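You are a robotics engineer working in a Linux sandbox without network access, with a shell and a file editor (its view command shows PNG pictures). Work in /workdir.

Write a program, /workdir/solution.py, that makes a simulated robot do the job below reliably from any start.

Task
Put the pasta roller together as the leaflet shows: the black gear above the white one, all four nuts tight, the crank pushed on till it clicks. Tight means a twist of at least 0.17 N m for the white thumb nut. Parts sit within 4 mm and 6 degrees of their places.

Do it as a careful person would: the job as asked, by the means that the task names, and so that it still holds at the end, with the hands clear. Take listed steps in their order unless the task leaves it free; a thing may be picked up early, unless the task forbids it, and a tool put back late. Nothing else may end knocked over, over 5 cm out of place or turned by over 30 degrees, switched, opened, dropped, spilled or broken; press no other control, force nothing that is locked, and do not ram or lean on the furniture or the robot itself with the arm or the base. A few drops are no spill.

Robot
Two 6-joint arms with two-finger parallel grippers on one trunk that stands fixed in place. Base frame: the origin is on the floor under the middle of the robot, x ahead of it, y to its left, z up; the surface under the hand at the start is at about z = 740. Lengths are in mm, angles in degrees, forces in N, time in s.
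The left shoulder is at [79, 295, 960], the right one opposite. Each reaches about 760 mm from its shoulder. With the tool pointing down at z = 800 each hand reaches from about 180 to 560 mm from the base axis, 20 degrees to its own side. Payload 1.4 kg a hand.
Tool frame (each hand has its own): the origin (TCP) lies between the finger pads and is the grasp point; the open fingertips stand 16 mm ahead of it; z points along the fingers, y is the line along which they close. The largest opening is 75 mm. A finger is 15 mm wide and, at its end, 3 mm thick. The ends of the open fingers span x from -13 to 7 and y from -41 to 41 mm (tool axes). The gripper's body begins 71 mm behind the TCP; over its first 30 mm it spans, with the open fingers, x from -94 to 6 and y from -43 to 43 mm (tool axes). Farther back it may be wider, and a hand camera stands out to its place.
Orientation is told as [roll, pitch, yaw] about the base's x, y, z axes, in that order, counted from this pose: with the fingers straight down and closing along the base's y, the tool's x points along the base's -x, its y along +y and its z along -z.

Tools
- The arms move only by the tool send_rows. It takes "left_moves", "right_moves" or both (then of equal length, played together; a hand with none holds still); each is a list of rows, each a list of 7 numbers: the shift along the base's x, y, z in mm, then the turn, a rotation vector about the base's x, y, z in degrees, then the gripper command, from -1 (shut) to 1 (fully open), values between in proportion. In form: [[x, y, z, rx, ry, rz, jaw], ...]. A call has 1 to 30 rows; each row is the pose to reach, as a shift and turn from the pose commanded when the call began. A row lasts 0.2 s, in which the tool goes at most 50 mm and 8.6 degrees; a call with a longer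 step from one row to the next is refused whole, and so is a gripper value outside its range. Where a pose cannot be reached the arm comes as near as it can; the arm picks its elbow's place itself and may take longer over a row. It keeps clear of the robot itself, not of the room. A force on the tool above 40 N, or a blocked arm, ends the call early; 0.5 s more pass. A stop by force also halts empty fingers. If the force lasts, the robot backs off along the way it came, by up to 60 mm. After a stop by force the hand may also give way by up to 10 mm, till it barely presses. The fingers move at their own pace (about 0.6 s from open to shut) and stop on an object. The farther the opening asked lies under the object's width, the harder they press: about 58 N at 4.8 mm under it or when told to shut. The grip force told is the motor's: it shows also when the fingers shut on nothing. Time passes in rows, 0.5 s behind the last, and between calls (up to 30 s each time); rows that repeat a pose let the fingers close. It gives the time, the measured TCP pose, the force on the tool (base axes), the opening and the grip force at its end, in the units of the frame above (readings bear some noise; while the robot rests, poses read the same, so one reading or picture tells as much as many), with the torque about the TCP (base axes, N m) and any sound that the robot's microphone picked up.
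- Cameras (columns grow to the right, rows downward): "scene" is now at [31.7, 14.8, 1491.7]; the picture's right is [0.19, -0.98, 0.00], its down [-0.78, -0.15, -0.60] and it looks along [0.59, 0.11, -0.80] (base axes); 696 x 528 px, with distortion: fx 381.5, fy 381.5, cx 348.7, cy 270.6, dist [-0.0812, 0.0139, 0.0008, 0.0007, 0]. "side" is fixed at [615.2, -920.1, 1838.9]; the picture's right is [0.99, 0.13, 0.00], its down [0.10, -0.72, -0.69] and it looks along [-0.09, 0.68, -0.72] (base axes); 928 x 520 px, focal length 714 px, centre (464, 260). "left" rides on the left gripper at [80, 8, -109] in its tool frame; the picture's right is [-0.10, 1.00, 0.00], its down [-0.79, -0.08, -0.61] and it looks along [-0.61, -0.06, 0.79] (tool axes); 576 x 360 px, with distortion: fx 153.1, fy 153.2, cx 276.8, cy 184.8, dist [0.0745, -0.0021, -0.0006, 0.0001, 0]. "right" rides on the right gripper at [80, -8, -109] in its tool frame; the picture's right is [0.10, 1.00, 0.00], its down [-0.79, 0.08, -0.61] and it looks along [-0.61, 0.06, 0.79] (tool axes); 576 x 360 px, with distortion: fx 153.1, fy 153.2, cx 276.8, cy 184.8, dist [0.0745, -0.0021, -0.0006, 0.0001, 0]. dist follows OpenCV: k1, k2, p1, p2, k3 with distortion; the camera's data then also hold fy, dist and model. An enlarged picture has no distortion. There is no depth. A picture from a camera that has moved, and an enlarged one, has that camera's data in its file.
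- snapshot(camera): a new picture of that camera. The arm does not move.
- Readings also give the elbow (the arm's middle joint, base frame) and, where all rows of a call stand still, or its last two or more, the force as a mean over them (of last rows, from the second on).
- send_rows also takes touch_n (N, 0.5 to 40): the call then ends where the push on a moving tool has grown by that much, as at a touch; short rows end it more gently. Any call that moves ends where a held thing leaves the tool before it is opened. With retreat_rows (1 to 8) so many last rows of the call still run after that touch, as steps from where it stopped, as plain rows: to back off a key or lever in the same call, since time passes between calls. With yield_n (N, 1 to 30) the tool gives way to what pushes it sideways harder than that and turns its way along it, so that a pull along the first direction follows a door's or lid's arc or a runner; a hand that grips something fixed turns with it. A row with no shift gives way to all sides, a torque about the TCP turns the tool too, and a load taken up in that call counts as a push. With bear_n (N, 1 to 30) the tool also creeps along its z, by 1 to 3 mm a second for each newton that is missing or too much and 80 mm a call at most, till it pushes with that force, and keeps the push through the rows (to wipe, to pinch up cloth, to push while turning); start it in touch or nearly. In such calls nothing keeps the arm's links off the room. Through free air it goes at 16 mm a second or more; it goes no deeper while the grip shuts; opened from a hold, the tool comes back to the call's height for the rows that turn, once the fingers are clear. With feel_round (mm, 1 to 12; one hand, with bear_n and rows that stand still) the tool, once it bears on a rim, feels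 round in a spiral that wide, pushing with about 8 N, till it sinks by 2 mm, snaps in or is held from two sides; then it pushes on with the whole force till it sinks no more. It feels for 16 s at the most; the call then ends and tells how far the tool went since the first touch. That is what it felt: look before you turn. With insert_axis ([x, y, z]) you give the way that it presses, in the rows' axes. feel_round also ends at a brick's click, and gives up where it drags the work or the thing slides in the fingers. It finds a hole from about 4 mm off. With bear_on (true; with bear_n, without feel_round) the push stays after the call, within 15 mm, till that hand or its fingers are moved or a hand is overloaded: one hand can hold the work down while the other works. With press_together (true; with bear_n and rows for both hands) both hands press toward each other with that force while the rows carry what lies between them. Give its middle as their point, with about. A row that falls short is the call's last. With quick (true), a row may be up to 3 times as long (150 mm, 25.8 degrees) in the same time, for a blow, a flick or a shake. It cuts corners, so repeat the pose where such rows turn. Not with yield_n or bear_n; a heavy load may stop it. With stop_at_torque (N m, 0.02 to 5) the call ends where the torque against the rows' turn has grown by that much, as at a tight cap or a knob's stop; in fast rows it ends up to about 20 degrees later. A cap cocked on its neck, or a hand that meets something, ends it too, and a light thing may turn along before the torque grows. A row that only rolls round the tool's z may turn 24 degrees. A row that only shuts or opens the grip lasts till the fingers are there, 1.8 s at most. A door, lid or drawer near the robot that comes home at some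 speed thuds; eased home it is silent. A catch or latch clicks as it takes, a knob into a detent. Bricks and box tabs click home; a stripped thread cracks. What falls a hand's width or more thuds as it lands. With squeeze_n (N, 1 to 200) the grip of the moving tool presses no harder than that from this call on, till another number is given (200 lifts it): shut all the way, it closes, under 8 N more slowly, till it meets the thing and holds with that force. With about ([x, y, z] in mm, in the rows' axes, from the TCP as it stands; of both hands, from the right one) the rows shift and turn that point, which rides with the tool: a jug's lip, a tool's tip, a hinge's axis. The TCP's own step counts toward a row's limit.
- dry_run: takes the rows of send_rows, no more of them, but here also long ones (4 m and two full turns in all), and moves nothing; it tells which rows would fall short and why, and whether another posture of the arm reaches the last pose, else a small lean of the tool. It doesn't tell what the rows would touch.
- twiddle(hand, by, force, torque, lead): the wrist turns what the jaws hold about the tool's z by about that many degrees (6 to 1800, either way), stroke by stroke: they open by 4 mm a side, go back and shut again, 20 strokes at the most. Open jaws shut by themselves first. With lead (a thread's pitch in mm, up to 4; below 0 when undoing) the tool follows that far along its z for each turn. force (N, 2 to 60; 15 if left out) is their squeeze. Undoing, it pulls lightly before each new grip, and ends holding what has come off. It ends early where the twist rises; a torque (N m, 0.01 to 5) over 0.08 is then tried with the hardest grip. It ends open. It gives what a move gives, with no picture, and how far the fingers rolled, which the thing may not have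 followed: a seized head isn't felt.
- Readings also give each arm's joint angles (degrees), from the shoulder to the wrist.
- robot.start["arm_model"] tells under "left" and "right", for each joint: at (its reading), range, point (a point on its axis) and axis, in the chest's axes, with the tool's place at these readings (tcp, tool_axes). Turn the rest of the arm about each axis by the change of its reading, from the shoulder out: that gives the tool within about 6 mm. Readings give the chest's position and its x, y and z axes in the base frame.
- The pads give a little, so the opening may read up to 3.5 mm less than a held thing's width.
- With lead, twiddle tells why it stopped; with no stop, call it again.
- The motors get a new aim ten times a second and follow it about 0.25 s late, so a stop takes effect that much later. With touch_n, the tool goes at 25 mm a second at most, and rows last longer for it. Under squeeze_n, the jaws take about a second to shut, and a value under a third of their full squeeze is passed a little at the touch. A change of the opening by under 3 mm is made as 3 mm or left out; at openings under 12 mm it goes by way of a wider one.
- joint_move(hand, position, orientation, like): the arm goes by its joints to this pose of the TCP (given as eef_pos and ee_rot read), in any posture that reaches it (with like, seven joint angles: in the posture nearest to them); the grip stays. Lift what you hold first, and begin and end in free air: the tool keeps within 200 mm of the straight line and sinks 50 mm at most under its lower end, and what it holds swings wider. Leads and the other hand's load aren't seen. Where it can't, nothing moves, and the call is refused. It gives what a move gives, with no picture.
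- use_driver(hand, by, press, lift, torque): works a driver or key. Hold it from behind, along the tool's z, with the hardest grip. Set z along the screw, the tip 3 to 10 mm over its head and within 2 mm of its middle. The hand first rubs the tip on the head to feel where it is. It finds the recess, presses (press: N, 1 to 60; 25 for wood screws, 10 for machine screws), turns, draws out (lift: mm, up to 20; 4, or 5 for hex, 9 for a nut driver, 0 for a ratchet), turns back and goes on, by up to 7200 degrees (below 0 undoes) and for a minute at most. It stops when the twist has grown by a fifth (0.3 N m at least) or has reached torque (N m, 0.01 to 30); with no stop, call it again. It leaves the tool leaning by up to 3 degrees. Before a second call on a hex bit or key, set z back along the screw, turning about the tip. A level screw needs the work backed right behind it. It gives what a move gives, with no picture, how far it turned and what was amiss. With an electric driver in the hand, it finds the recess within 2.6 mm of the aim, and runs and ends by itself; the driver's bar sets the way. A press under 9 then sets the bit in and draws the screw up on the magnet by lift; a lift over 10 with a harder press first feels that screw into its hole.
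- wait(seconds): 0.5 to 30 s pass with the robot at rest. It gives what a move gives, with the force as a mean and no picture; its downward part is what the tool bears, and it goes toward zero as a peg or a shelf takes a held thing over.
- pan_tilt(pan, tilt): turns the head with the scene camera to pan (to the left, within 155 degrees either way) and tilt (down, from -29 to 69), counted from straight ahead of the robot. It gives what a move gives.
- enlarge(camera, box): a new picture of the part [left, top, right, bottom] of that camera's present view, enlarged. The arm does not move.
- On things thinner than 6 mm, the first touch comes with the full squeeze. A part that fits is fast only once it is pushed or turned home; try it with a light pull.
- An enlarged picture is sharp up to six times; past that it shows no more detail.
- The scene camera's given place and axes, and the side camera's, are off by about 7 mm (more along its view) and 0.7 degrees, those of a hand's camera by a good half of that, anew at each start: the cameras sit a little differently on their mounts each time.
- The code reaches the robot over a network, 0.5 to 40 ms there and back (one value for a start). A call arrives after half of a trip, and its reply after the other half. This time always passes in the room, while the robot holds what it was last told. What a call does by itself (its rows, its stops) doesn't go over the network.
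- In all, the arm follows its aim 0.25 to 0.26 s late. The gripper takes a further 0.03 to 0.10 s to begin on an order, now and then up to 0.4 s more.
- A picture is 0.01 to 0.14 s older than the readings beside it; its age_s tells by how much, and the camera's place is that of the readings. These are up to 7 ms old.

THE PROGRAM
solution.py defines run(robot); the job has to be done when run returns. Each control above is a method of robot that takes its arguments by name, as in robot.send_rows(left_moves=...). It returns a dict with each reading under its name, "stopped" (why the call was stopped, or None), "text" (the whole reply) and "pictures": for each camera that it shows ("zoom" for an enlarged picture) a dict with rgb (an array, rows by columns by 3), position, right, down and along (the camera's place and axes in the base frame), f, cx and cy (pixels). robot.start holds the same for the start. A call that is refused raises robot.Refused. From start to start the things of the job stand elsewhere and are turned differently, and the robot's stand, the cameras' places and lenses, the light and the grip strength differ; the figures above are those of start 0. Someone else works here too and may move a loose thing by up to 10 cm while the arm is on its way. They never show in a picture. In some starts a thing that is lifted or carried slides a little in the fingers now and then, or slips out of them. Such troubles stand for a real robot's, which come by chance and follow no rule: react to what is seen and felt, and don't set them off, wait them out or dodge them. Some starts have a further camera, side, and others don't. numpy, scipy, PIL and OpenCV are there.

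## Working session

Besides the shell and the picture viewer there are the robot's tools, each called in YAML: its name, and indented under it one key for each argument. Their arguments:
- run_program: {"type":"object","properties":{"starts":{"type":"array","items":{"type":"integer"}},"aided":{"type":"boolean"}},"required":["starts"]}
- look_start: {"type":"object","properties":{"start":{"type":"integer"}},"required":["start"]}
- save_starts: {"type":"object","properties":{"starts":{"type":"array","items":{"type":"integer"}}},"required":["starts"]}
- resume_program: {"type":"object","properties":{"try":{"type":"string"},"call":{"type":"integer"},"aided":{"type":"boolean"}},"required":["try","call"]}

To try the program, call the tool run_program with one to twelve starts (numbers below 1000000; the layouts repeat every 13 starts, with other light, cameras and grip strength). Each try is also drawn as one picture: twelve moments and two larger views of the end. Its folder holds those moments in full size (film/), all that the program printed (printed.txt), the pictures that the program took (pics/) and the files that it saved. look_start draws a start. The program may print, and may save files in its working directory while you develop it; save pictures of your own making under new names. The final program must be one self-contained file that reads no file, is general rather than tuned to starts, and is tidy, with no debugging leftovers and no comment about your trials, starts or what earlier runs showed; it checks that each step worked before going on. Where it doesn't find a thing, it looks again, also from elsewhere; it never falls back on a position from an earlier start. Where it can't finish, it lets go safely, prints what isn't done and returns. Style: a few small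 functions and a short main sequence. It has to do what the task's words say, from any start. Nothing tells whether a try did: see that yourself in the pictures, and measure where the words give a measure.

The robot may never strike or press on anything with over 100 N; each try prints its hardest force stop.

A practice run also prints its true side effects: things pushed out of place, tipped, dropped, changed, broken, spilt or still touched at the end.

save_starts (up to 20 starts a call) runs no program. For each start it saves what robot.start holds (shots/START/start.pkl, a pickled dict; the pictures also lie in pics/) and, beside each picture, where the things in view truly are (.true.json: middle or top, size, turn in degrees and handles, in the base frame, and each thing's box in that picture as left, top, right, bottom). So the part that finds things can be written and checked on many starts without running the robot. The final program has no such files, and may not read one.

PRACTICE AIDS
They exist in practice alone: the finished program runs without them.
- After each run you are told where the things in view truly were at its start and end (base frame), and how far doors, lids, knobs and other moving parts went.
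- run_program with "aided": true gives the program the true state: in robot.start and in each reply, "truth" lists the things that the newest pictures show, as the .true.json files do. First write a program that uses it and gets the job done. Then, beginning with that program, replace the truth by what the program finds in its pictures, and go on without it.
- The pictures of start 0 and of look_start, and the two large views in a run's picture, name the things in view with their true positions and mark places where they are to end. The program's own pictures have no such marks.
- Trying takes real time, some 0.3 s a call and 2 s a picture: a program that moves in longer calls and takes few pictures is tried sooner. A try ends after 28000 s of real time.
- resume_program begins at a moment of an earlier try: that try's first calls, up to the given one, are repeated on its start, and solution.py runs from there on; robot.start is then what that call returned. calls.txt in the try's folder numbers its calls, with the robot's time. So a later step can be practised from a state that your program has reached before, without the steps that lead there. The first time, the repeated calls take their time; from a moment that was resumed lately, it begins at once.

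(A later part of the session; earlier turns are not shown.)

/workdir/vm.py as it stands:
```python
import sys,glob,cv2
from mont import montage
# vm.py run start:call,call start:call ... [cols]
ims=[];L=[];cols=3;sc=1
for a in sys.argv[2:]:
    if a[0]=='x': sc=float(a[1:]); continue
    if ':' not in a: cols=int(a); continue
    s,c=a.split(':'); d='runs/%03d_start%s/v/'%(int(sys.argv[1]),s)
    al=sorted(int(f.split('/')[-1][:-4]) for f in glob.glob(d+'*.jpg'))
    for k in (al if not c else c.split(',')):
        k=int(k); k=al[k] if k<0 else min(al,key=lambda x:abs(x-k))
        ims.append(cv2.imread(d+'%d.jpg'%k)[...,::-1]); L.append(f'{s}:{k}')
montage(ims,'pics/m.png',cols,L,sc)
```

```bash
cd /workdir && cat src/f_arm.py; ./lg 23 59 712 740 | head -40; python vm.py 23 59:697,709,721 ; ./lg 23 58 455 475
```

```text
# ---------------------------------------------------------------- an arm

STIFFNESS = np.radians([80e3, 80e3, 80e3, 10e3, 10e3, 10e3])  # of the joints, in N mm for a degree
TRAIL = np.array([0.22, 0.12, 0.15, 0.3, 0.35, 0.4])  # how far friction holds each joint back
LOADED = np.array([0, 2.5, 2.5, 0.3, 0.3, 0])  # and how much more under the arm's weight, as N at the tool
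PLAY = np.array([0.13, 0.03, 0.03, 0, 0, 0])
SAG = 12  # how far a hand may dip under its way
TIGHT = 0.4  # N m as the wrist reads them: the twist that the nuts need, and the joints' own friction on top
# How far off the readings may be: at the joints, at the shoulder, at the tool, and at the tool in one posture alone
MISREADINGS = np.repeat([4, 15, 1.3, 3, 0.4, 1.2, 0.25], [6, 3, 3, 3, 3, 3, 3])


class Arm:
    """Keeps track of where a hand truly is, and takes it to true poses in spite of its soft joints."""

    def __init__(self, robot, name, side):
        self.robot, self.name, self.side, self.shoulder = robot, name, side, pose(SHOULDERS[side])
        self.rest = self.mirrored((45, -2, 100, 82, 0, 0))
        self.errors, self.doubt = np.zeros(24), np.diag(MISREADINGS ** 2)
        self.friction, self.sides, self.jaw = np.ones(6), np.zeros(6), 75
        self.tool, self.held, self.heard = Body(None, pose()), None, ""
        self.aim = self.read = self.reading(robot.start)
        self.note(robot.start)
        picture = robot.start["pictures"][name]
        self.mount = inverse(self.shoulder @ chain(self.read)[0]) @ camera_pose(picture)
        self.whole = View(picture, Body(None, self.mount, self.tool, name))

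    def mirrored(self, q):
        """This arm's counterpart of the left arm's joint angles."""
        return np.multiply(q, [self.side, 1.0, 1, 1, self.side, self.side])

    def reading(self, reply):
        axes = Rotation.from_euler("xyz", reply[self.name + "_ee_rot"], degrees=True).as_matrix() @ DOWN
        return joints_for(inverse(self.shoulder) @ pose(reply[self.name + "_eef_pos"], axes))

    def note(self, reply):
        self.reply, self.width = reply, reply[self.name + "_grip_width"]
        self.note_joints(self.reading(reply))

    def note_joints(self, read):
        kept = np.repeat([1, np.exp(-np.abs(read - self.read).sum() / 100 - 0.005)], [18, 6])
        self.errors, self.doubt = self.errors * kept, self.doubt * np.outer(kept, kept) + np.diag(MISREADINGS ** 2 * (1 - kept ** 2))
        self.read, self.q = read, read - PLAY * self.sides
        self.tool.local = self.tool_at(self.q)

    def see(self, points):
        """An enlarged view from the hand, once the arm has stopped swaying."""
        self.note(self.robot.wait(seconds=0.5))
        return self.whole.enlarged(self.robot, points, 35)

    def tool_at(self, q, change=0):
        joints, shoulder, tool, here = (self.errors + change).reshape(4, 6)
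        return nudged(nudged(nudged(self.shoulder, shoulder) @ chain(q + joints)[0], tool), here)

    def joints_at(self, tools):
        joints, shoulder, tool, here = self.errors.reshape(4, 6)
        return joints_for(inverse(nudged(self.shoulder, shoulder)) @ tools @ inverse(nudged(nudged(pose(), tool), here))) - joints

    def locate(self, view, seen, loose):
        """Corrects the hand's pose by a view of things, if the first of them shows well."""
        expected = self.tool.pose
        slopes = np.array([difference(expected, self.tool_at(self.q, 0.1 * change)) / 0.1 for change in np.eye(24)]).T
        spread = slopes @ self.doubt @ slopes.T
        fit = Fit([view], seen, {self.tool: spread, **loose}, [b for b in self.bodies() if b.shape is not CAMERA_MOUNT]).seek()
        if fit.score(seen[0]) < 0.4:
            fit.restore(fit.priors)
            raise Setback(f"the {seen[0].name} does not show where it was")
        gain = self.doubt @ slopes.T @ np.linalg.inv(spread)
        self.errors = self.errors + gain @ difference(expected, self.tool.pose)
        self.doubt = self.doubt - gain @ (spread - np.linalg.inv(fit.hessian)[:6, :6]) @ gain.T
        self.errors[18:] += difference(self.tool_at(self.q), self.tool.pose)

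    def measure_hold(self, view, others):
        """Finds how the held part sits between the fingers, also if it has slid."""
        part, begin, results = self.held, self.held.local, []
        for spreads, handicap in (([1, 0.5, 2, 1.2, 3, 1], 0), ([5, 0.5, 6, 1.2, 10, 1], 0.08)):
            part.local = begin
            fit = Fit([view], [part], {part: leeway(spreads, part, self.tool.pose)}, others + self.bodies()[:3]).seek()
            results.append((fit.score() - handicap, part.local))
        score, part.local = max(results, key=lambda result: result[0])
        if score < 0.35:
            part.local = begin
            raise Setback(f"the {part.name} does not show in the hand")

    def bodies(self, tool=None):
        """The hand and what it holds, as they are or would be at this pose."""
        carrier = self.tool if tool is None else Body(None, tool)
        return hand_bodies(carrier, self.width) + ([Body(self.held.shape, self.held.local, carrier)] if self.held else [])

    def send(self, aims, **options):
        """Commands these joint angles, one for a row."""
        for first in range(0, len(aims), 30):
            begin, *stops = [chain(aim)[0] for aim in [self.aim, *aims[first:first + 30]]]
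            rows = [np.r_[at[:3, 3] - begin[:3, 3], turn_of(at @ inverse(begin)), self.jaw / 37.5 - 1].tolist() for at in stops]
            self.note(self.robot.send_rows(**{self.name + "_moves": rows}, **options))
            self.heard += self.reply["text"].partition("heard:")[2].partition("\n")[0]
            self.aim, stopped = aims[first + len(rows) - 1], self.reply["stopped"]
            if stopped:
                self.aim = self.read
                raise Setback(stopped)
            if "out of reach" in self.reply["text"]:
                self.take_up()
                raise Setback("a pose was out of reach")

    def take_up(self):
        """Makes the pose that is read the commanded one."""
        self.aim = self.read
        with suppress(self.robot.Refused):
            self.note(self.robot.joint_move(hand=self.name, position=self.reply[self.name + "_eef_pos"],
                                            orientation=self.reply[self.name + "_ee_rot"]))

    def strain(self, q, force):
        """By how much the joints give way under a force at the tool."""
        tool, points, axes = chain(q + self.errors[:6])
        return np.cross(axes, tool[:3, 3] - points) @ force / STIFFNESS

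    def play(self, stops, push=0 * Z, **options):
        """Goes through these joint angles, one for a row, and pushes on what it meets with this force."""
        aims, limit = [self.aim], 145 if options.get("quick") else 48
        pushes = np.broadcast_to(push + (KINDS[self.held.name].weight if self.held else 0) * Z, (len(stops), 3))
        for before, q, force in zip([self.q, *stops], stops, pushes):
            self.sides = np.clip(self.sides + (q - before) / 0.1, -1, 1)
            trail = self.friction * (TRAIL + LOADED * np.abs(self.strain(q, Z)))
            aim = np.clip(q + (trail + PLAY) * self.sides + self.strain(q, force), *JOINT_RANGE)
            aims += list(np.linspace(aims[-1], aim, int(stride(chain(aims[-1])[0], chain(aim)[0]) / limit) + 2)[1:])
        self.send(aims[1:], **options)
        if not (self.held or push.any() or options) and len(stops) > 3:
            steady = (stops[-1] - stops[-4]) * self.sides > 1
            self.friction = np.clip(self.friction + 0.25 * steady * np.clip((stops[-1] - self.q) * self.sides / trail, -0.6, 0.6), 0.5, 2)

    def follow(self, *legs, pace=42, ease=2.5, **options):
        """Goes along lists of joint angles, at a pace in mm for a row, easing in and out of each over so many rows."""
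        stops = [self.q]
        for leg in legs:
            way = np.clip([stops[-1], *leg], *JOINT_RANGE)
            tools = [chain(q)[0] for q in way]
            gone = np.cumsum([0] + [max(stride(a, b), 5 * swing, 1e-6) for a, b, swing in zip(tools, tools[1:], np.abs(np.diff(way, axis=0)).max(1))])
            count = int(gone[-1] / pace + min(ease, gone[-1] / 2, np.sqrt(gone[-1])) + 1)
            speeds = np.minimum(np.minimum(np.arange(count) + 1, np.arange(count)[::-1] + 0.6), ease)
            stops += list(np.transpose([np.interp(np.cumsum(speeds) / speeds.sum() * gone[-1], gone, angles) for angles in way.T]))
        self.play(stops[1:], **options)

    def glide(self, *tools, **options):
        """Goes straight from pose to pose."""
        self.follow(*[self.joints_at(np.array(between(a, b, 10))) for a, b in zip([self.tool.pose, *tools], tools)], **options)

    def descend(self, over, tool):
        """Comes down on a pose, and again with a better aim if the hand stops beside it."""
        aim = tool
        for _ in range(3):
            self.glide(over, aim, pace=20)
            miss = (tool - self.tool.pose)[:3, 3]
            if length(miss @ tool[:3, :3] / [3, 3, 1.8]) < 1:
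                return
            aim = pose(0.8 * np.clip(miss, -4, 4)) @ aim
            over = pose(12 * unit((over - tool)[:3, 3])) @ aim

    def travel(self, goal, things):
        """Goes to these joint angles, over whatever is in the way."""
        obstacles = FURNITURE + [thing for thing in things if thing is not self.held]
        for level in range(TABLE_Z + 30, TABLE_Z + 300, 20):
            up, over = (raised(q, level - self.tool_at(q)[2, 3]) for q in (self.q, goal))
            way = np.linspace(up, over, int(np.abs(over - up).sum() / 6) + 2)
            if all(clearance(self.bodies(pose(-SAG * Z) @ self.tool_at(q)), obstacles) > 14 for q in way):
                break
        self.follow(np.linspace(self.q, up, 4), way, np.linspace(over, goal, 4), pace=60 if self.held else 80, ease=4.5, quick=True)

    def grip(self, width, **options):
        self.jaw = min(width, 75)
        self.send([self.aim], **options)

    def screw(self, stroke):
        """Turns a nut along these poses, again and again, till it is tight. The fingers grip only at the right
        height: lower down they would catch on the bridge."""
        rise = 3
        for _ in range(22):
            way = self.joints_at(pose(rise * Z) @ stroke)
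            self.follow(way[np.abs(way[:, 5] - self.q[5]).argmin()::-1], pace=135, quick=True)
            sag = (stroke[0] - self.tool.pose)[2, 3]
            if abs(sag) < 4.2 and self.twist(way):
                return
            rise = np.clip(rise + 0.7 * sag, -4, 8)
        raise Setback("the nut does not get tight")

    def twist(self, way):
        """Grips a nut, turns it along these joint angles and lets go; tells whether it is tight."""
        tight = False
        self.grip(0, squeeze_n=45)
        if not 19 < self.width < 27:
            raise Setback("the fingers missed the nut")
        with suppress(Setback):
            self.follow(way[1:], pace=135, quick=True, push=-2 * Z, stop_at_torque=TIGHT)
        if self.reply["stopped"] or self.reply[self.name + "_moment"][2] > TIGHT / 2:
            self.grip(0)
            tight = self.resists()
            self.relax()
        self.grip(35)
        return tight

    def resists(self):
        """Whether what the fingers hold stands a tight twist, put on in small steps."""
        begin = self.tool.pose
        for angle in range(6, 25, 6):
            log('TWIST', angle, self.reply[self.name + "_moment"][2], '%.1f %.1f' % (self.read[5], self.aim[5]), self.width)
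            if self.reply[self.name + "_moment"][2] < TIGHT:
                with suppress(Setback):
                    self.play([self.joints_at(begin @ turned(angle * Z))])
        return self.reply[self.name + "_moment"][2] >= TIGHT

    def relax(self):
        """Stops pushing."""
        count = int(stride(chain(self.aim)[0], chain(self.read)[0]) / 22) + 1
        self.send([self.read + (self.aim - self.read) * (k / count) ** 2 for k in reversed(range(count))])

    def prepare(self):
        """Goes out of the head's view, and learns from the fingers' outlines where the hand's camera sits."""
        self.take_up()
        self.travel(self.rest, [])
        view = self.see(apply(self.tool.pose, [(-10, -55, -35), (-10, 55, -35), (0, 0, 10)]))
        Fit([view], self.bodies()[:2], {view.camera: leeway([3.5, 3.5, 4.5, 0.35, 0.35, 0.35])}).seek()
712 1382s go l 3 [224 443 1010] err [-0 -0.1 0.6] w 35.6 F [2 2 1] M 0.02
715 1389s go r 27 [217 -458 1008] err [-0.7 -0.5 -1] w 34.7 F [1 -1 -1] M 0.0
719 1396s go r 26 [310 2 917] err [-1.4 1.6 -1.3] w 34.7 F [3 2 2] M 0.02
721 1398s fit right frame f375 score 0.51/0.64 [0.81 0.3 -1.48 -0.1 0.12 0.13] [-0.28 -0.44 -0 -0 0 0.14]
722 1400s go r 8 [310 2 891] err [-0.4 -0.1 -0.6] w 34.7 F [0 0 2] M -0.06
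723 1401s go r 2 [310 2 891] err [-0.9 -1.5 -2.1] w 34.7 F [-2 -4 -1] M 0.02
724 1402s grip r 0 22.4 39.8
725 1405s go r 12 [310 2 890] err [0.5 -0 -3] w 22.4 F [3 2 3] M 0.06
726 1407s grip r 35 35.6 0.0
727 1410s go r 12 [310 2 891] err [-0.6 0.9 0.2] w 35.6 F [2 4 0] M -0.02
728 1411s grip r 0 22.4 39.0
729 1414s go r 12 [310 2 891] err [1.4 -0.5 -1.3] w 22.4 F [2 3 2] M 0.11
730 1415s grip r 35 35.3 0.0
731 1418s go r 12 [310 2 889] err [-1.1 0.6 -0.3] w 35.3 F [2 3 0] M -0.09
732 1419s grip r 0 22.4 40.0
733 1422s go r 12 [310 2 889] err [1.7 -1 -1.4] w 22.4 F [4 4 2] M 0.06
734 1424s grip r 35 35.3 0.1
735 1427s go r 12 [310 2 889] err [-0.7 1.4 0.2] w 35.3 F [4 5 0] M -0.04
736 1428s grip r 0 22.4 39.1
737 1431s go r 12 [310 2 889] err [1.3 -0.8 -1.6] w 22.4 F [2 3 2] M 0.08
738 1432s grip r 35 35.3 0.1
739 1435s go r 12 [310 2 888] err [-0.7 1.5 -0.3] w 35.3 F [1 3 0] M -0.04
740 1436s grip r 0 22.4 39.4
457 894s go l 4 [310 164 915] err [-0.1 1.3 -1.6] w 29.4 F [0 -1 -2] M -0.01
458 897s go l 12 [311 159 930] err [-0.9 -0.3 -0.9] w 29.4 F [-2 3 -1] M 0.01
460 898s fit left frame f387 score 0.70/0.71 [-0.14 0.27 0 -0.12 -0.05 -0.03] [-0.1 -0.22 -0 -0 0 -0.03]
460 898s fit left nut f387 score 0.78/0.78 [0.45 -0.03 -0.05 0.48 -1.76 -0.1]
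460 898s CONFIRM nut 0.78 2 [0.45 -0.03 -0.05 0.48 -1.76 -0.1] False
461 904s go l 24 [311 163 917] err [1 -0.1 -1.6] w 35.3 F [-0 -1 2] M 0.01
463 905s fit left frame f382 score 0.80/0.68 [-0.63 -0.3 0.11 0.26 0.04 0.04] [0.35 -0.15 0 -0 0 0.11]
464 906s TEXT send_rows left hand out of reach approached as far as the arm can: row 1 row 1: joint 6 at its end 1 is at the shoulder; short by 3.0 mm and 1.0 degrees
465 907s SETBACK a pose was out of reach
468 913s go l 18 [220 444 1011] err [-2.1 0.5 -2.2] w 35.3 F [-1 -2 -1] M 0.02
471 916s go r 5 [211 -460 1012] err [-1.2 1 -2] w 29.8 F [3 -2 2] M 0.05
475 922s go l 17 [311 162 917] err [-0.5 -1.1 -1] w 35.3 F [-1 0 2] M -0.02
```

View /workdir/pics/m.png

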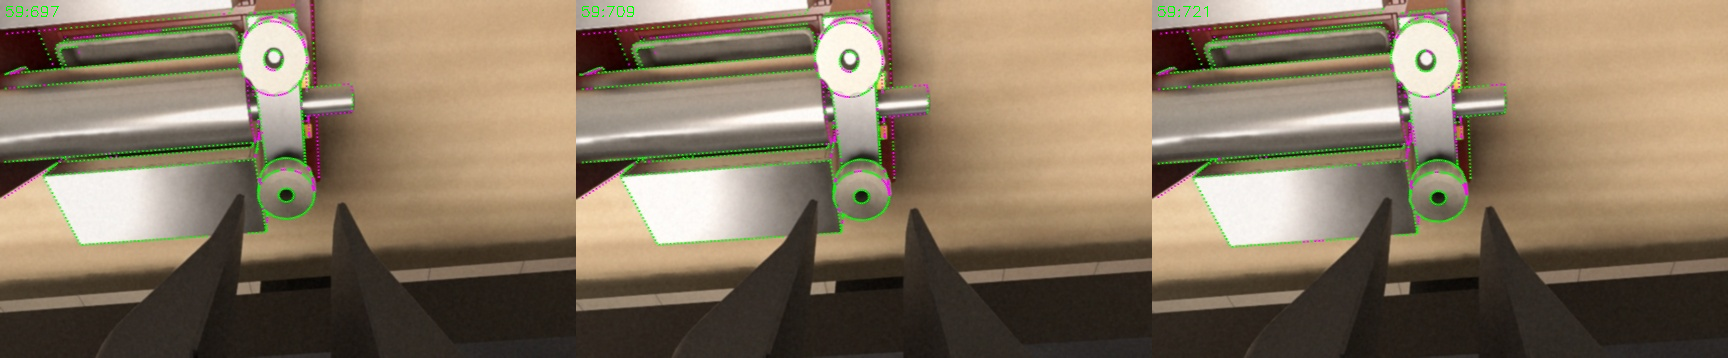

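```bash
cd /workdir && cat src/d_vision.py; grep -n JOINT_RANGE src/*.py
```

```text
# ---------------------------------------------------------------- fitting shapes to pictures

WORK_REACH = 725  # from a shoulder; beyond it stands the leaflet with its drawings of the parts


def camera_pose(picture):
    u, _, v = np.linalg.svd(np.c_[picture["right"], picture["down"], picture["along"]])
    return pose(picture["position"], u @ v)


class View:
    """A picture, and the body that is its camera."""

    def __init__(self, picture, camera):
        self.camera, self.f, self.centre = camera, picture["f"], np.array([picture["cx"], picture["cy"]])
        self.image = cv2.GaussianBlur(np.asarray(picture["rgb"], np.float32), (0, 0), 0.8)
        self.size, self.told = np.array(self.image.shape[1::-1]), camera_pose(picture)

    def project(self, points):
        local = apply(inverse(self.camera.pose), points)
        return local[..., :2] / np.maximum(local[..., 2:], 1) * self.f + self.centre

    def enlarged(self, robot, points, border):
        """A new, enlarged view of these points."""
        pixels = np.clip(self.project(points), self.centre - 0.9 * self.f, self.centre + 0.9 * self.f)
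        middle, half = (pixels.min(0) + pixels.max(0)) / 2, ((np.ptp(pixels, axis=0) / 2 + border) / self.size).max() * self.size
        box = np.clip([middle - half, middle + half], 0, self.size)
        reply = robot.enlarge(camera=self.camera.name, box=box.astype(int).ravel().tolist())
        return View(reply["pictures"]["zoom"], self.camera)

    def scale(self, point):
        """Pixels to a mm."""
        return self.f / length(point - self.camera.pose[:3, 3])

    def shows(self, points):
        pixels = self.project(points)
        return ((pixels > 4) & (pixels < self.size - 5)).all(-1)

    def hidden(self, points, body, margin):
        """Which of the points this body hides."""
        box, pixels = self.project(body.vertices), self.project(points)
        near = np.flatnonzero(((pixels > box.min(0) - 10) & (pixels < box.max(0) + 10)).all(1))
        result = np.zeros(len(points), bool)
        if len(near):
            eye = apply(inverse(body.pose), self.camera.pose[:3, 3])
            sight = apply(inverse(body.pose), points[near]) - eye
            result[near] = body.shape.cast(eye, unit(sight), margin)[0] < length(sight) - 3 * max(margin, 0)
        return result

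    def sample(self, pixels):
        flat = pixels.reshape(len(pixels), -1, 2).astype(np.float32)
        values = cv2.remap(self.image, flat, None, cv2.INTER_LINEAR, borderMode=cv2.BORDER_REPLICATE)
        return values.reshape(*pixels.shape[:-1], 3)

    @cached_property
    def edge_maps(self):
        """For eight directions, how surely a sharp edge across that direction lies at each pixel."""
        image = cv2.GaussianBlur(self.image, (0, 0), 0.9)
        gx, gy = cv2.Sobel(image, -1, 1, 0, scale=0.125), cv2.Sobel(image, -1, 0, 1, scale=0.125)
        xx, xy, yy = (gx * gx).sum(2), (gx * gy).sum(2), (gy * gy).sum(2)
        shading = sum(np.square(cv2.GaussianBlur(slope, (0, 0), 2.5)).sum(2) for slope in (gx, gy))
        sharp = np.maximum(np.sqrt(xx + yy) - np.sqrt(shading), 0) ** 2
        return np.square([np.maximum((xx - yy) * cos + 2 * xy * sin, 0) / (xx + yy + 1) * sharp / (sharp + 3)
                          for cos, sin, _ in spokes(Z, 8).astype(np.float32)])


def widened(maps, slack):
    """Edge maps that also take an edge so many pixels away."""
    disc = cv2.getStructuringElement(cv2.MORPH_ELLIPSE, (2 * int(0.6 * slack) + 1,) * 2)
    return np.array([cv2.GaussianBlur(cv2.dilate(edges, disc), (0, 0), max(1.2, 0.6 * slack)) for edges in maps])


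class Outline:
    """The edges of one body that show in one view, and the edges found near them in the picture."""

    def __init__(self, view, body, others=()):
        self.view, self.body = view, body
        eye = apply(inverse(body.pose), view.camera.pose[:3, 3])
        points, directions = body.shape.edges(eye)
        world = apply(body.pose, points)
        sideways = np.cross(unit(points - eye), directions)
        index = np.flatnonzero(view.shows(world) & (length(sideways) > 0.25))
        for other in dict.fromkeys([body, *others]):
            index = index[~view.hidden(world[index], other, 0.5 if other.shape in FINGERS and other != body else -0.1)]
        sight = points[index] - eye
        beside = unit(sideways[index]) * np.maximum(0.3, 1.2 * length(sight) / view.f)[:, None]
        (near, face), (far, other_face) = (body.shape.cast(eye, unit(sight + way * beside)) for way in SIGNS)
        hole = body.shape.samples[index, 7] > 0
        crease = hole | (((face * other_face).sum(1) < 0.75) & (np.minimum(near, far) < np.inf))
        self.outer = (np.isinf(near + far) | hole)[crease]
        self.index = index[crease]
        self.points, self.directions = points[self.index], directions[self.index]

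    def pixels(self, ahead=0.0):
        return self.view.project(apply(self.body.pose, self.points + ahead * self.directions))

    def aim(self):
        """Notes where each sample lies in the picture, and which way its edge runs."""
        self.origins = self.pixels()
        self.tangents = unit(self.pixels(0.1) - self.origins)
        self.normals = self.tangents[:, ::-1] * [1, -1]
        self.bins = np.round(np.arctan2(self.normals[:, 1], self.normals[:, 0]) / np.pi * 8).astype(int) % 8
        return self

    def search(self, reach):
        """Lists the picture's edges across each sample, up to reach pixels away."""
        self.aim()
        steps = np.arange(-int(reach) - 2, int(reach) + 3)
        grid = (self.origins[:, None, None] + steps[:, None, None] * self.normals[:, None, None]
                + np.array([-3, -1.5, 0, 1.5, 3])[:, None] * self.tangents[:, None, None])
        profile = self.view.sample(grid).mean(2)
        slope = length(profile[:, 2:] - profile[:, :-2]) / 2
        before, here, after = slope[:, :-2], slope[:, 1:-1], slope[:, 2:]
        peak = (here > before) & (here >= after) & (here > 2.0)
        self.offsets = steps[2:-2] + peak * 0.5 * (before - after) / np.minimum(before + after - 2 * here, -1e-6)
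        self.strengths = peak * here

    def travel(self):
        """How far each sample has moved across its edge since it was noted."""
        return ((self.pixels() - self.origins) * self.normals).sum(1)

    def match(self, spread):
        """Distance of each sample from its likeliest edge, and the weight of that match."""
        gaps = self.travel()[:, None] - self.offsets
        best = np.arange(len(gaps)), (self.strengths * np.exp(-0.5 * (gaps / max(spread, 1.5)) ** 2)).argmax(1)
        trust = np.where(self.outer | (spread < 2), 1, 0.15) * np.exp(-0.5 * (gaps[best] / spread) ** 2)
        return gaps[best], trust * self.strengths[best] ** 2 / (self.strengths[best] ** 2 + 16)

    def support(self):
        """The share of the samples that lie on an edge of the picture, where lengthwise and crosswise count alike."""
        matched = self.normals.T * self.match(1.0)[1] @ self.normals
        return np.trace(np.linalg.solve(self.normals.T @ self.normals + 2 * np.eye(2), matched)) / 2

    def gradients(self):
        """The samples in the room, and the change of each gap as its sample moves."""
        world, camera = apply(self.body.pose, self.points), self.view.camera.pose
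        local = apply(inverse(camera), world)
        inward = -(self.normals * local[:, :2]).sum(1) / local[:, 2]
        return world, np.c_[self.normals, inward] * (self.view.f / local[:, 2:]) @ camera[:3, :3].T

    def jacobian(self, bodies):
        """The change of each gap as each of these bodies is nudged."""
        world, gradient = self.gradients()
        blocks = []
        for body in bodies:
            axes = (self.body.rides_on(body) - self.view.camera.rides_on(body)) * body.pose[:3, :3]
            blocks += [gradient @ axes, np.radians(np.cross(world - body.pose[:3, 3], gradient)) @ axes]
        return np.hstack(blocks)


def outlines(view, bodies, others):
    found = [Outline(view, body, others) for body in bodies if view.shows(apply(body.pose, body.shape.skin)).any()]
    return [outline for outline in found if len(outline.points) > 3]


def leeway(spreads, body=None, pivot=None):
    """The covariance of a body's pose that may shift and turn so much: by its own axes, or by those of a pivot."""
    to_body = pose() if body is None else inverse(body.pose) @ pivot
    carry = block_diag(to_body[:3, :3], to_body[:3, :3])
    carry[:3, 3:] = np.radians(np.cross(to_body[:3, 3], to_body[:3, :3], axis=0))
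    return carry @ np.diag(np.square(spreads)) @ carry.T


def lying(body, shift, spin, uneven=0.0):
    """The leeway of a body that lies on something level, or on something uneven by so many mm."""
    lean = 0.02 + uneven / 3
    return leeway([shift, shift, 0.05 + uneven / 2, lean, lean, spin], body, pose(body.middle))


class Fit:
    """Moves the loose bodies, each within its leeway, till the seen bodies match the views."""

    def __init__(self, views, seen, loose, others=()):
        self.views, self.seen, self.others = views, seen, [*seen, *others]
        self.loose, self.priors = list(loose), [body.local for body in loose]
        self.stiffness = block_diag(*[np.linalg.inv(spread) for spread in loose.values()])
        self.trace()

    def trace(self):
        self.outlines = [outline for view in self.views for outline in outlines(view, self.seen, self.others)]

    def step(self, matches, noise):
        drift = np.concatenate([difference(prior, body.local) for prior, body in zip(self.priors, self.loose)])
        self.hessian, slope = self.stiffness, self.stiffness @ drift
        for outline, gaps, weights in matches:
            jacobian = outline.jacobian(self.loose)
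            weighted = jacobian.T * weights / noise ** 2
            self.hessian, slope = self.hessian + weighted @ jacobian, slope + weighted @ gaps
        for body, change in zip(self.loose, np.linalg.solve(self.hessian, -slope).reshape(-1, 6)):
            body.local = nudged(body.local, change)

    def refine(self, spreads=(5, 3, 1.8, 1.0)):
        for spread in spreads:
            for outline in self.outlines:
                outline.search(2.5 * spread + 2)
            for _ in range(3):
                self.step([(o, *o.match(spread)) for o in self.outlines], 1.5 * spread)
        return self

    def score(self, body=None):
        """The share of the edge samples that lie on an edge of the picture."""
        weights = np.concatenate([np.zeros(5)] + [o.match(1.0)[1] for o in self.outlines if body in (None, o.body)])
        return weights.mean()

    def likely_moves(self):
        """Shifts and turns in the picture that lay the outlines on its edges, told as each sample's travel."""
        origins, normals, bins = (np.concatenate([getattr(o.aim(), name) for o in self.outlines])
                                  for name in ("origins", "normals", "bins"))
        view, swirl = self.views[0], (origins - origins.mean(0))[:, ::-1] * [1, -1]
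        swirl /= length(swirl).mean()
        moves = np.c_[(swirl * normals).sum(1), normals[:, ::-1]]
        gains = np.linalg.pinv(moves) @ np.vstack([outline.jacobian(self.loose) for outline in self.outlines])
        twist, *shifts = 2.5 * np.sqrt(np.diag(gains @ np.linalg.inv(self.stiffness) @ gains.T))
        reach = int(np.clip(max(shifts), 8, 110))
        slack = max(2, reach // 25)
        maps = np.pad(widened(view.edge_maps, slack), ((0, 0), (reach, reach), (reach, reach)), constant_values=0.1)
        twists = np.linspace(-twist, twist, 2 * int(min(twist / slack / 1.5, 4)) + 3)
        votes, some = np.zeros((len(twists), 2 * reach + 1, 2 * reach + 1), np.float32), slice(0, None, len(bins) // 300 + 1)
        for twist, tally in zip(twists, votes):
            for (u, v), k in zip(np.clip(origins + twist * swirl, 0, view.size - 1)[some].round().astype(int), bins[some]):
                tally += maps[k, v:v + 2 * reach + 1, u:u + 2 * reach + 1]
        likeliest = [(twists[k], v - reach, u - reach) for k, v, u in peaks(votes, (3, 7, 7), 4)]
        return [moves @ move for move in [*likeliest, *(likeliest[0] + 6 * spokes(X, 4))]]

    def seek(self):
        """Tries the likeliest moves, and keeps the one that ends best."""
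        begin, results = [body.local for body in self.loose], []
        for travel in self.likely_moves() if self.outlines else ():
            self.restore(begin)
            wanted = np.split(travel, np.cumsum([len(outline.aim().points) for outline in self.outlines]))
            for _ in range(2):
                self.step([(o, o.travel() - way, np.ones(len(way))) for o, way in zip(self.outlines, wanted)], 30)
            results.append((self.refine((3.5, 2, 1.2)).score(), [body.local for body in self.loose]))
        self.restore(max(results, key=lambda result: result[0], default=(0, begin))[1])
        self.trace()
        return self.refine((2, 1))

    def restore(self, poses):
        for body, at in zip(self.loose, poses):
            body.local = at


def peaks(votes, apart, count):
    """Where the votes are highest, best first."""
    places = np.argwhere((votes >= maximum_filter(votes, apart)) & (votes > 0.62 * votes.max()))
    return places[np.argsort(-votes[tuple(places.T)])[:count]]


def known_edges(view, things):
    """For eight directions, where in the view the edges of these things run."""
    marks = np.zeros((8, *view.size[::-1]), np.uint8)
    for outline in outlines(view, things, things):
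        ends = (outline.pixels(way * outline.body.shape.step).round().astype(int).tolist() for way in SIGNS)
        for k, a, b in zip(outline.aim().bins, *ends):
            cv2.line(marks[k], a, b, 1, 6)
    return marks | np.roll(marks, 1, axis=0) | np.roll(marks, -1, axis=0)


def guesses(view, centre, reach, known, shape, stances, count):
    """The poses, each a stance moved to within reach of the centre, at which a shape best meets unknown edges."""
    step = max(1.2, np.sqrt(np.sort(shape.half)[1:].prod()) / 12)
    size, corner = int(2 * reach / step), centre - reach * (X + Y)
    maps = widened(view.edge_maps * (1 - np.float32(0.85) * known), step * view.scale(centre))
    lens = np.c_[view.f * X, view.f * Y, [*view.centre, 1]] @ inverse(view.camera.pose)[:3]
    votes = np.zeros((len(stances), size, size), np.float32)
    for stance, tally in zip(stances, votes):
        outline = Outline(view, Body(shape, pose(centre) @ stance)).aim()
        weights = np.cumsum(1 + 2.0 * outline.outer)
        for k in np.searchsorted(weights, np.linspace(0, weights[-1], 60)) if len(weights) else ():
            grid_to_picture = lens @ np.c_[[step, 0, 0, 0], [0, step, 0, 0], [*corner + apply(stance, outline.points[k]), 1]]
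            tally += cv2.warpPerspective(maps[outline.bins[k]], grid_to_picture, (size, size),
                                         flags=cv2.INTER_NEAREST | cv2.WARP_INVERSE_MAP)
    places = corner + step * np.stack(np.meshgrid(range(size), range(size)), -1) @ [X, Y]
    votes *= np.any([length(places - shoulder) < WORK_REACH for shoulder in SHOULDERS.values()], axis=0)
    return [pose(places[j, i]) @ stances[k] for k, j, i in peaks(votes, (3, 9, 9), count)]
src/a_kin.py:90:JOINT_RANGE = np.array([[-100, -60, 25.3, -87, -87, -117], [100, 117, 174, 87, 87, 117]])
src/a_kin.py:126:    return np.clip(tries[(tries[:, 2] > min(q[2], 40) - 0.1).argmax()], *JOINT_RANGE)
src/f_arm.py:126:            aim = np.clip(q + (trail + PLAY) * self.sides + self.strain(q, force), *JOINT_RANGE)
src/f_arm.py:137:            way = np.clip([stops[-1], *leg], *JOINT_RANGE)
src/g_plan.py:39:    spare = np.minimum(q - JOINT_RANGE[0], JOINT_RANGE[1] - q) - [0, 0, 7, 1, 1, 1]
```

```bash
cd /workdir && grep -n "rides_on" src/*.py; grep -n -A4 "def rides_on" src/b_shape.py; grep -n "\.score(" src/[a-h]_*.py; cat lg; for s in 51 52 53 54 55 56 57 58 59; do ./lg 23 $s 0 2000 | grep "fit .* frame" | awk '{split($8,a,"/"); print a[1],a[2]}' | sort -k2 -n | head -3 | tr '\n' ';'; echo -n " | ";  ./lg 23 $s 0 2000 | grep "fit .* frame" | awk '{split($8,a,"/"); print a[1],a[2]}' | sort -k1 -n | head -3 | tr '\n' ';'; echo; done
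```

```text
src/b_shape.py:128:    def rides_on(self, other):
src/b_shape.py:129:        return self is other or (self.carrier is not None and self.carrier.rides_on(other))
src/d_vision.py:148:            axes = (self.body.rides_on(body) - self.view.camera.rides_on(body)) * body.pose[:3, :3]
128:    def rides_on(self, other):
129-        return self is other or (self.carrier is not None and self.carrier.rides_on(other))
130-
131-
132-def clearance(bodies, others):
src/d_vision.py:235:            results.append((self.refine((3.5, 2, 1.2)).score(), [body.local for body in self.loose]))
src/e_bench.py:187:            gone = Fit([nearest.view], [thing], {thing: self.leeway(thing, 3, 2)}, self.things).seek().score() < 0.5
src/f_arm.py:67:        if fit.score(seen[0]) < 0.4:
src/f_arm.py:81:            results.append((fit.score() - handicap, part.local))
src/h_job.py:372:        return Fit([view], [part], {part: leeway([2, 2, 3, 3, 3, 3])}, others).seek().score(), part
#!/bin/bash
# lg run start from to [grep -v pattern]
f=runs/$(printf %03d $1)_start$2/log.txt
awk -v a=$3 -v b=$4 '$1+0>=a && $1+0<=b' $f | sed -e 's/array//g' -e 's/ sd \[[^]]*\]//' -e 's/ cpu [0-9.]*//' -e 's/  */ /g' -e 's/\[ /[/g' -e 's/\. / /g' -e 's/\.\]/]/g' -e 's/[(),]//g' -e 's/ \]/]/g' | grep -v -E "${5:-zzzz}" | sed -E "s/ dq \[[^]]*\]/${DQ:-}/" | cut -c1-${W:-170}
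0.61 0.64;0.74 0.64;0.65 0.65; | 0.59 0.68;0.61 0.64;0.61 0.69;
0.67 0.59;0.65 0.62;0.73 0.62; | 0.50 0.64;0.56 0.64;0.65 0.62;
0.64 0.64;0.64 0.64;0.76 0.64; | 0.60 0.67;0.60 0.68;0.64 0.64;
0.63 0.55;0.53 0.57;0.59 0.57; | 0.53 0.57;0.59 0.57;0.63 0.55;
0.45 0.54;0.55 0.55;0.76 0.61; | 0.42 0.65;0.45 0.54;0.55 0.55;
0.59 0.58;0.61 0.59;0.63 0.61; | 0.54 0.67;0.55 0.62;0.56 0.65;
0.58 0.62;0.70 0.62;0.64 0.64; | 0.56 0.67;0.57 0.69;0.58 0.62;
0.56 0.56;0.54 0.63;0.79 0.63; | 0.49 0.65;0.49 0.65;0.54 0.63;
0.60 0.58;0.71 0.58;0.56 0.60; | 0.36 0.64;0.37 0.64;0.51 0.64;
```

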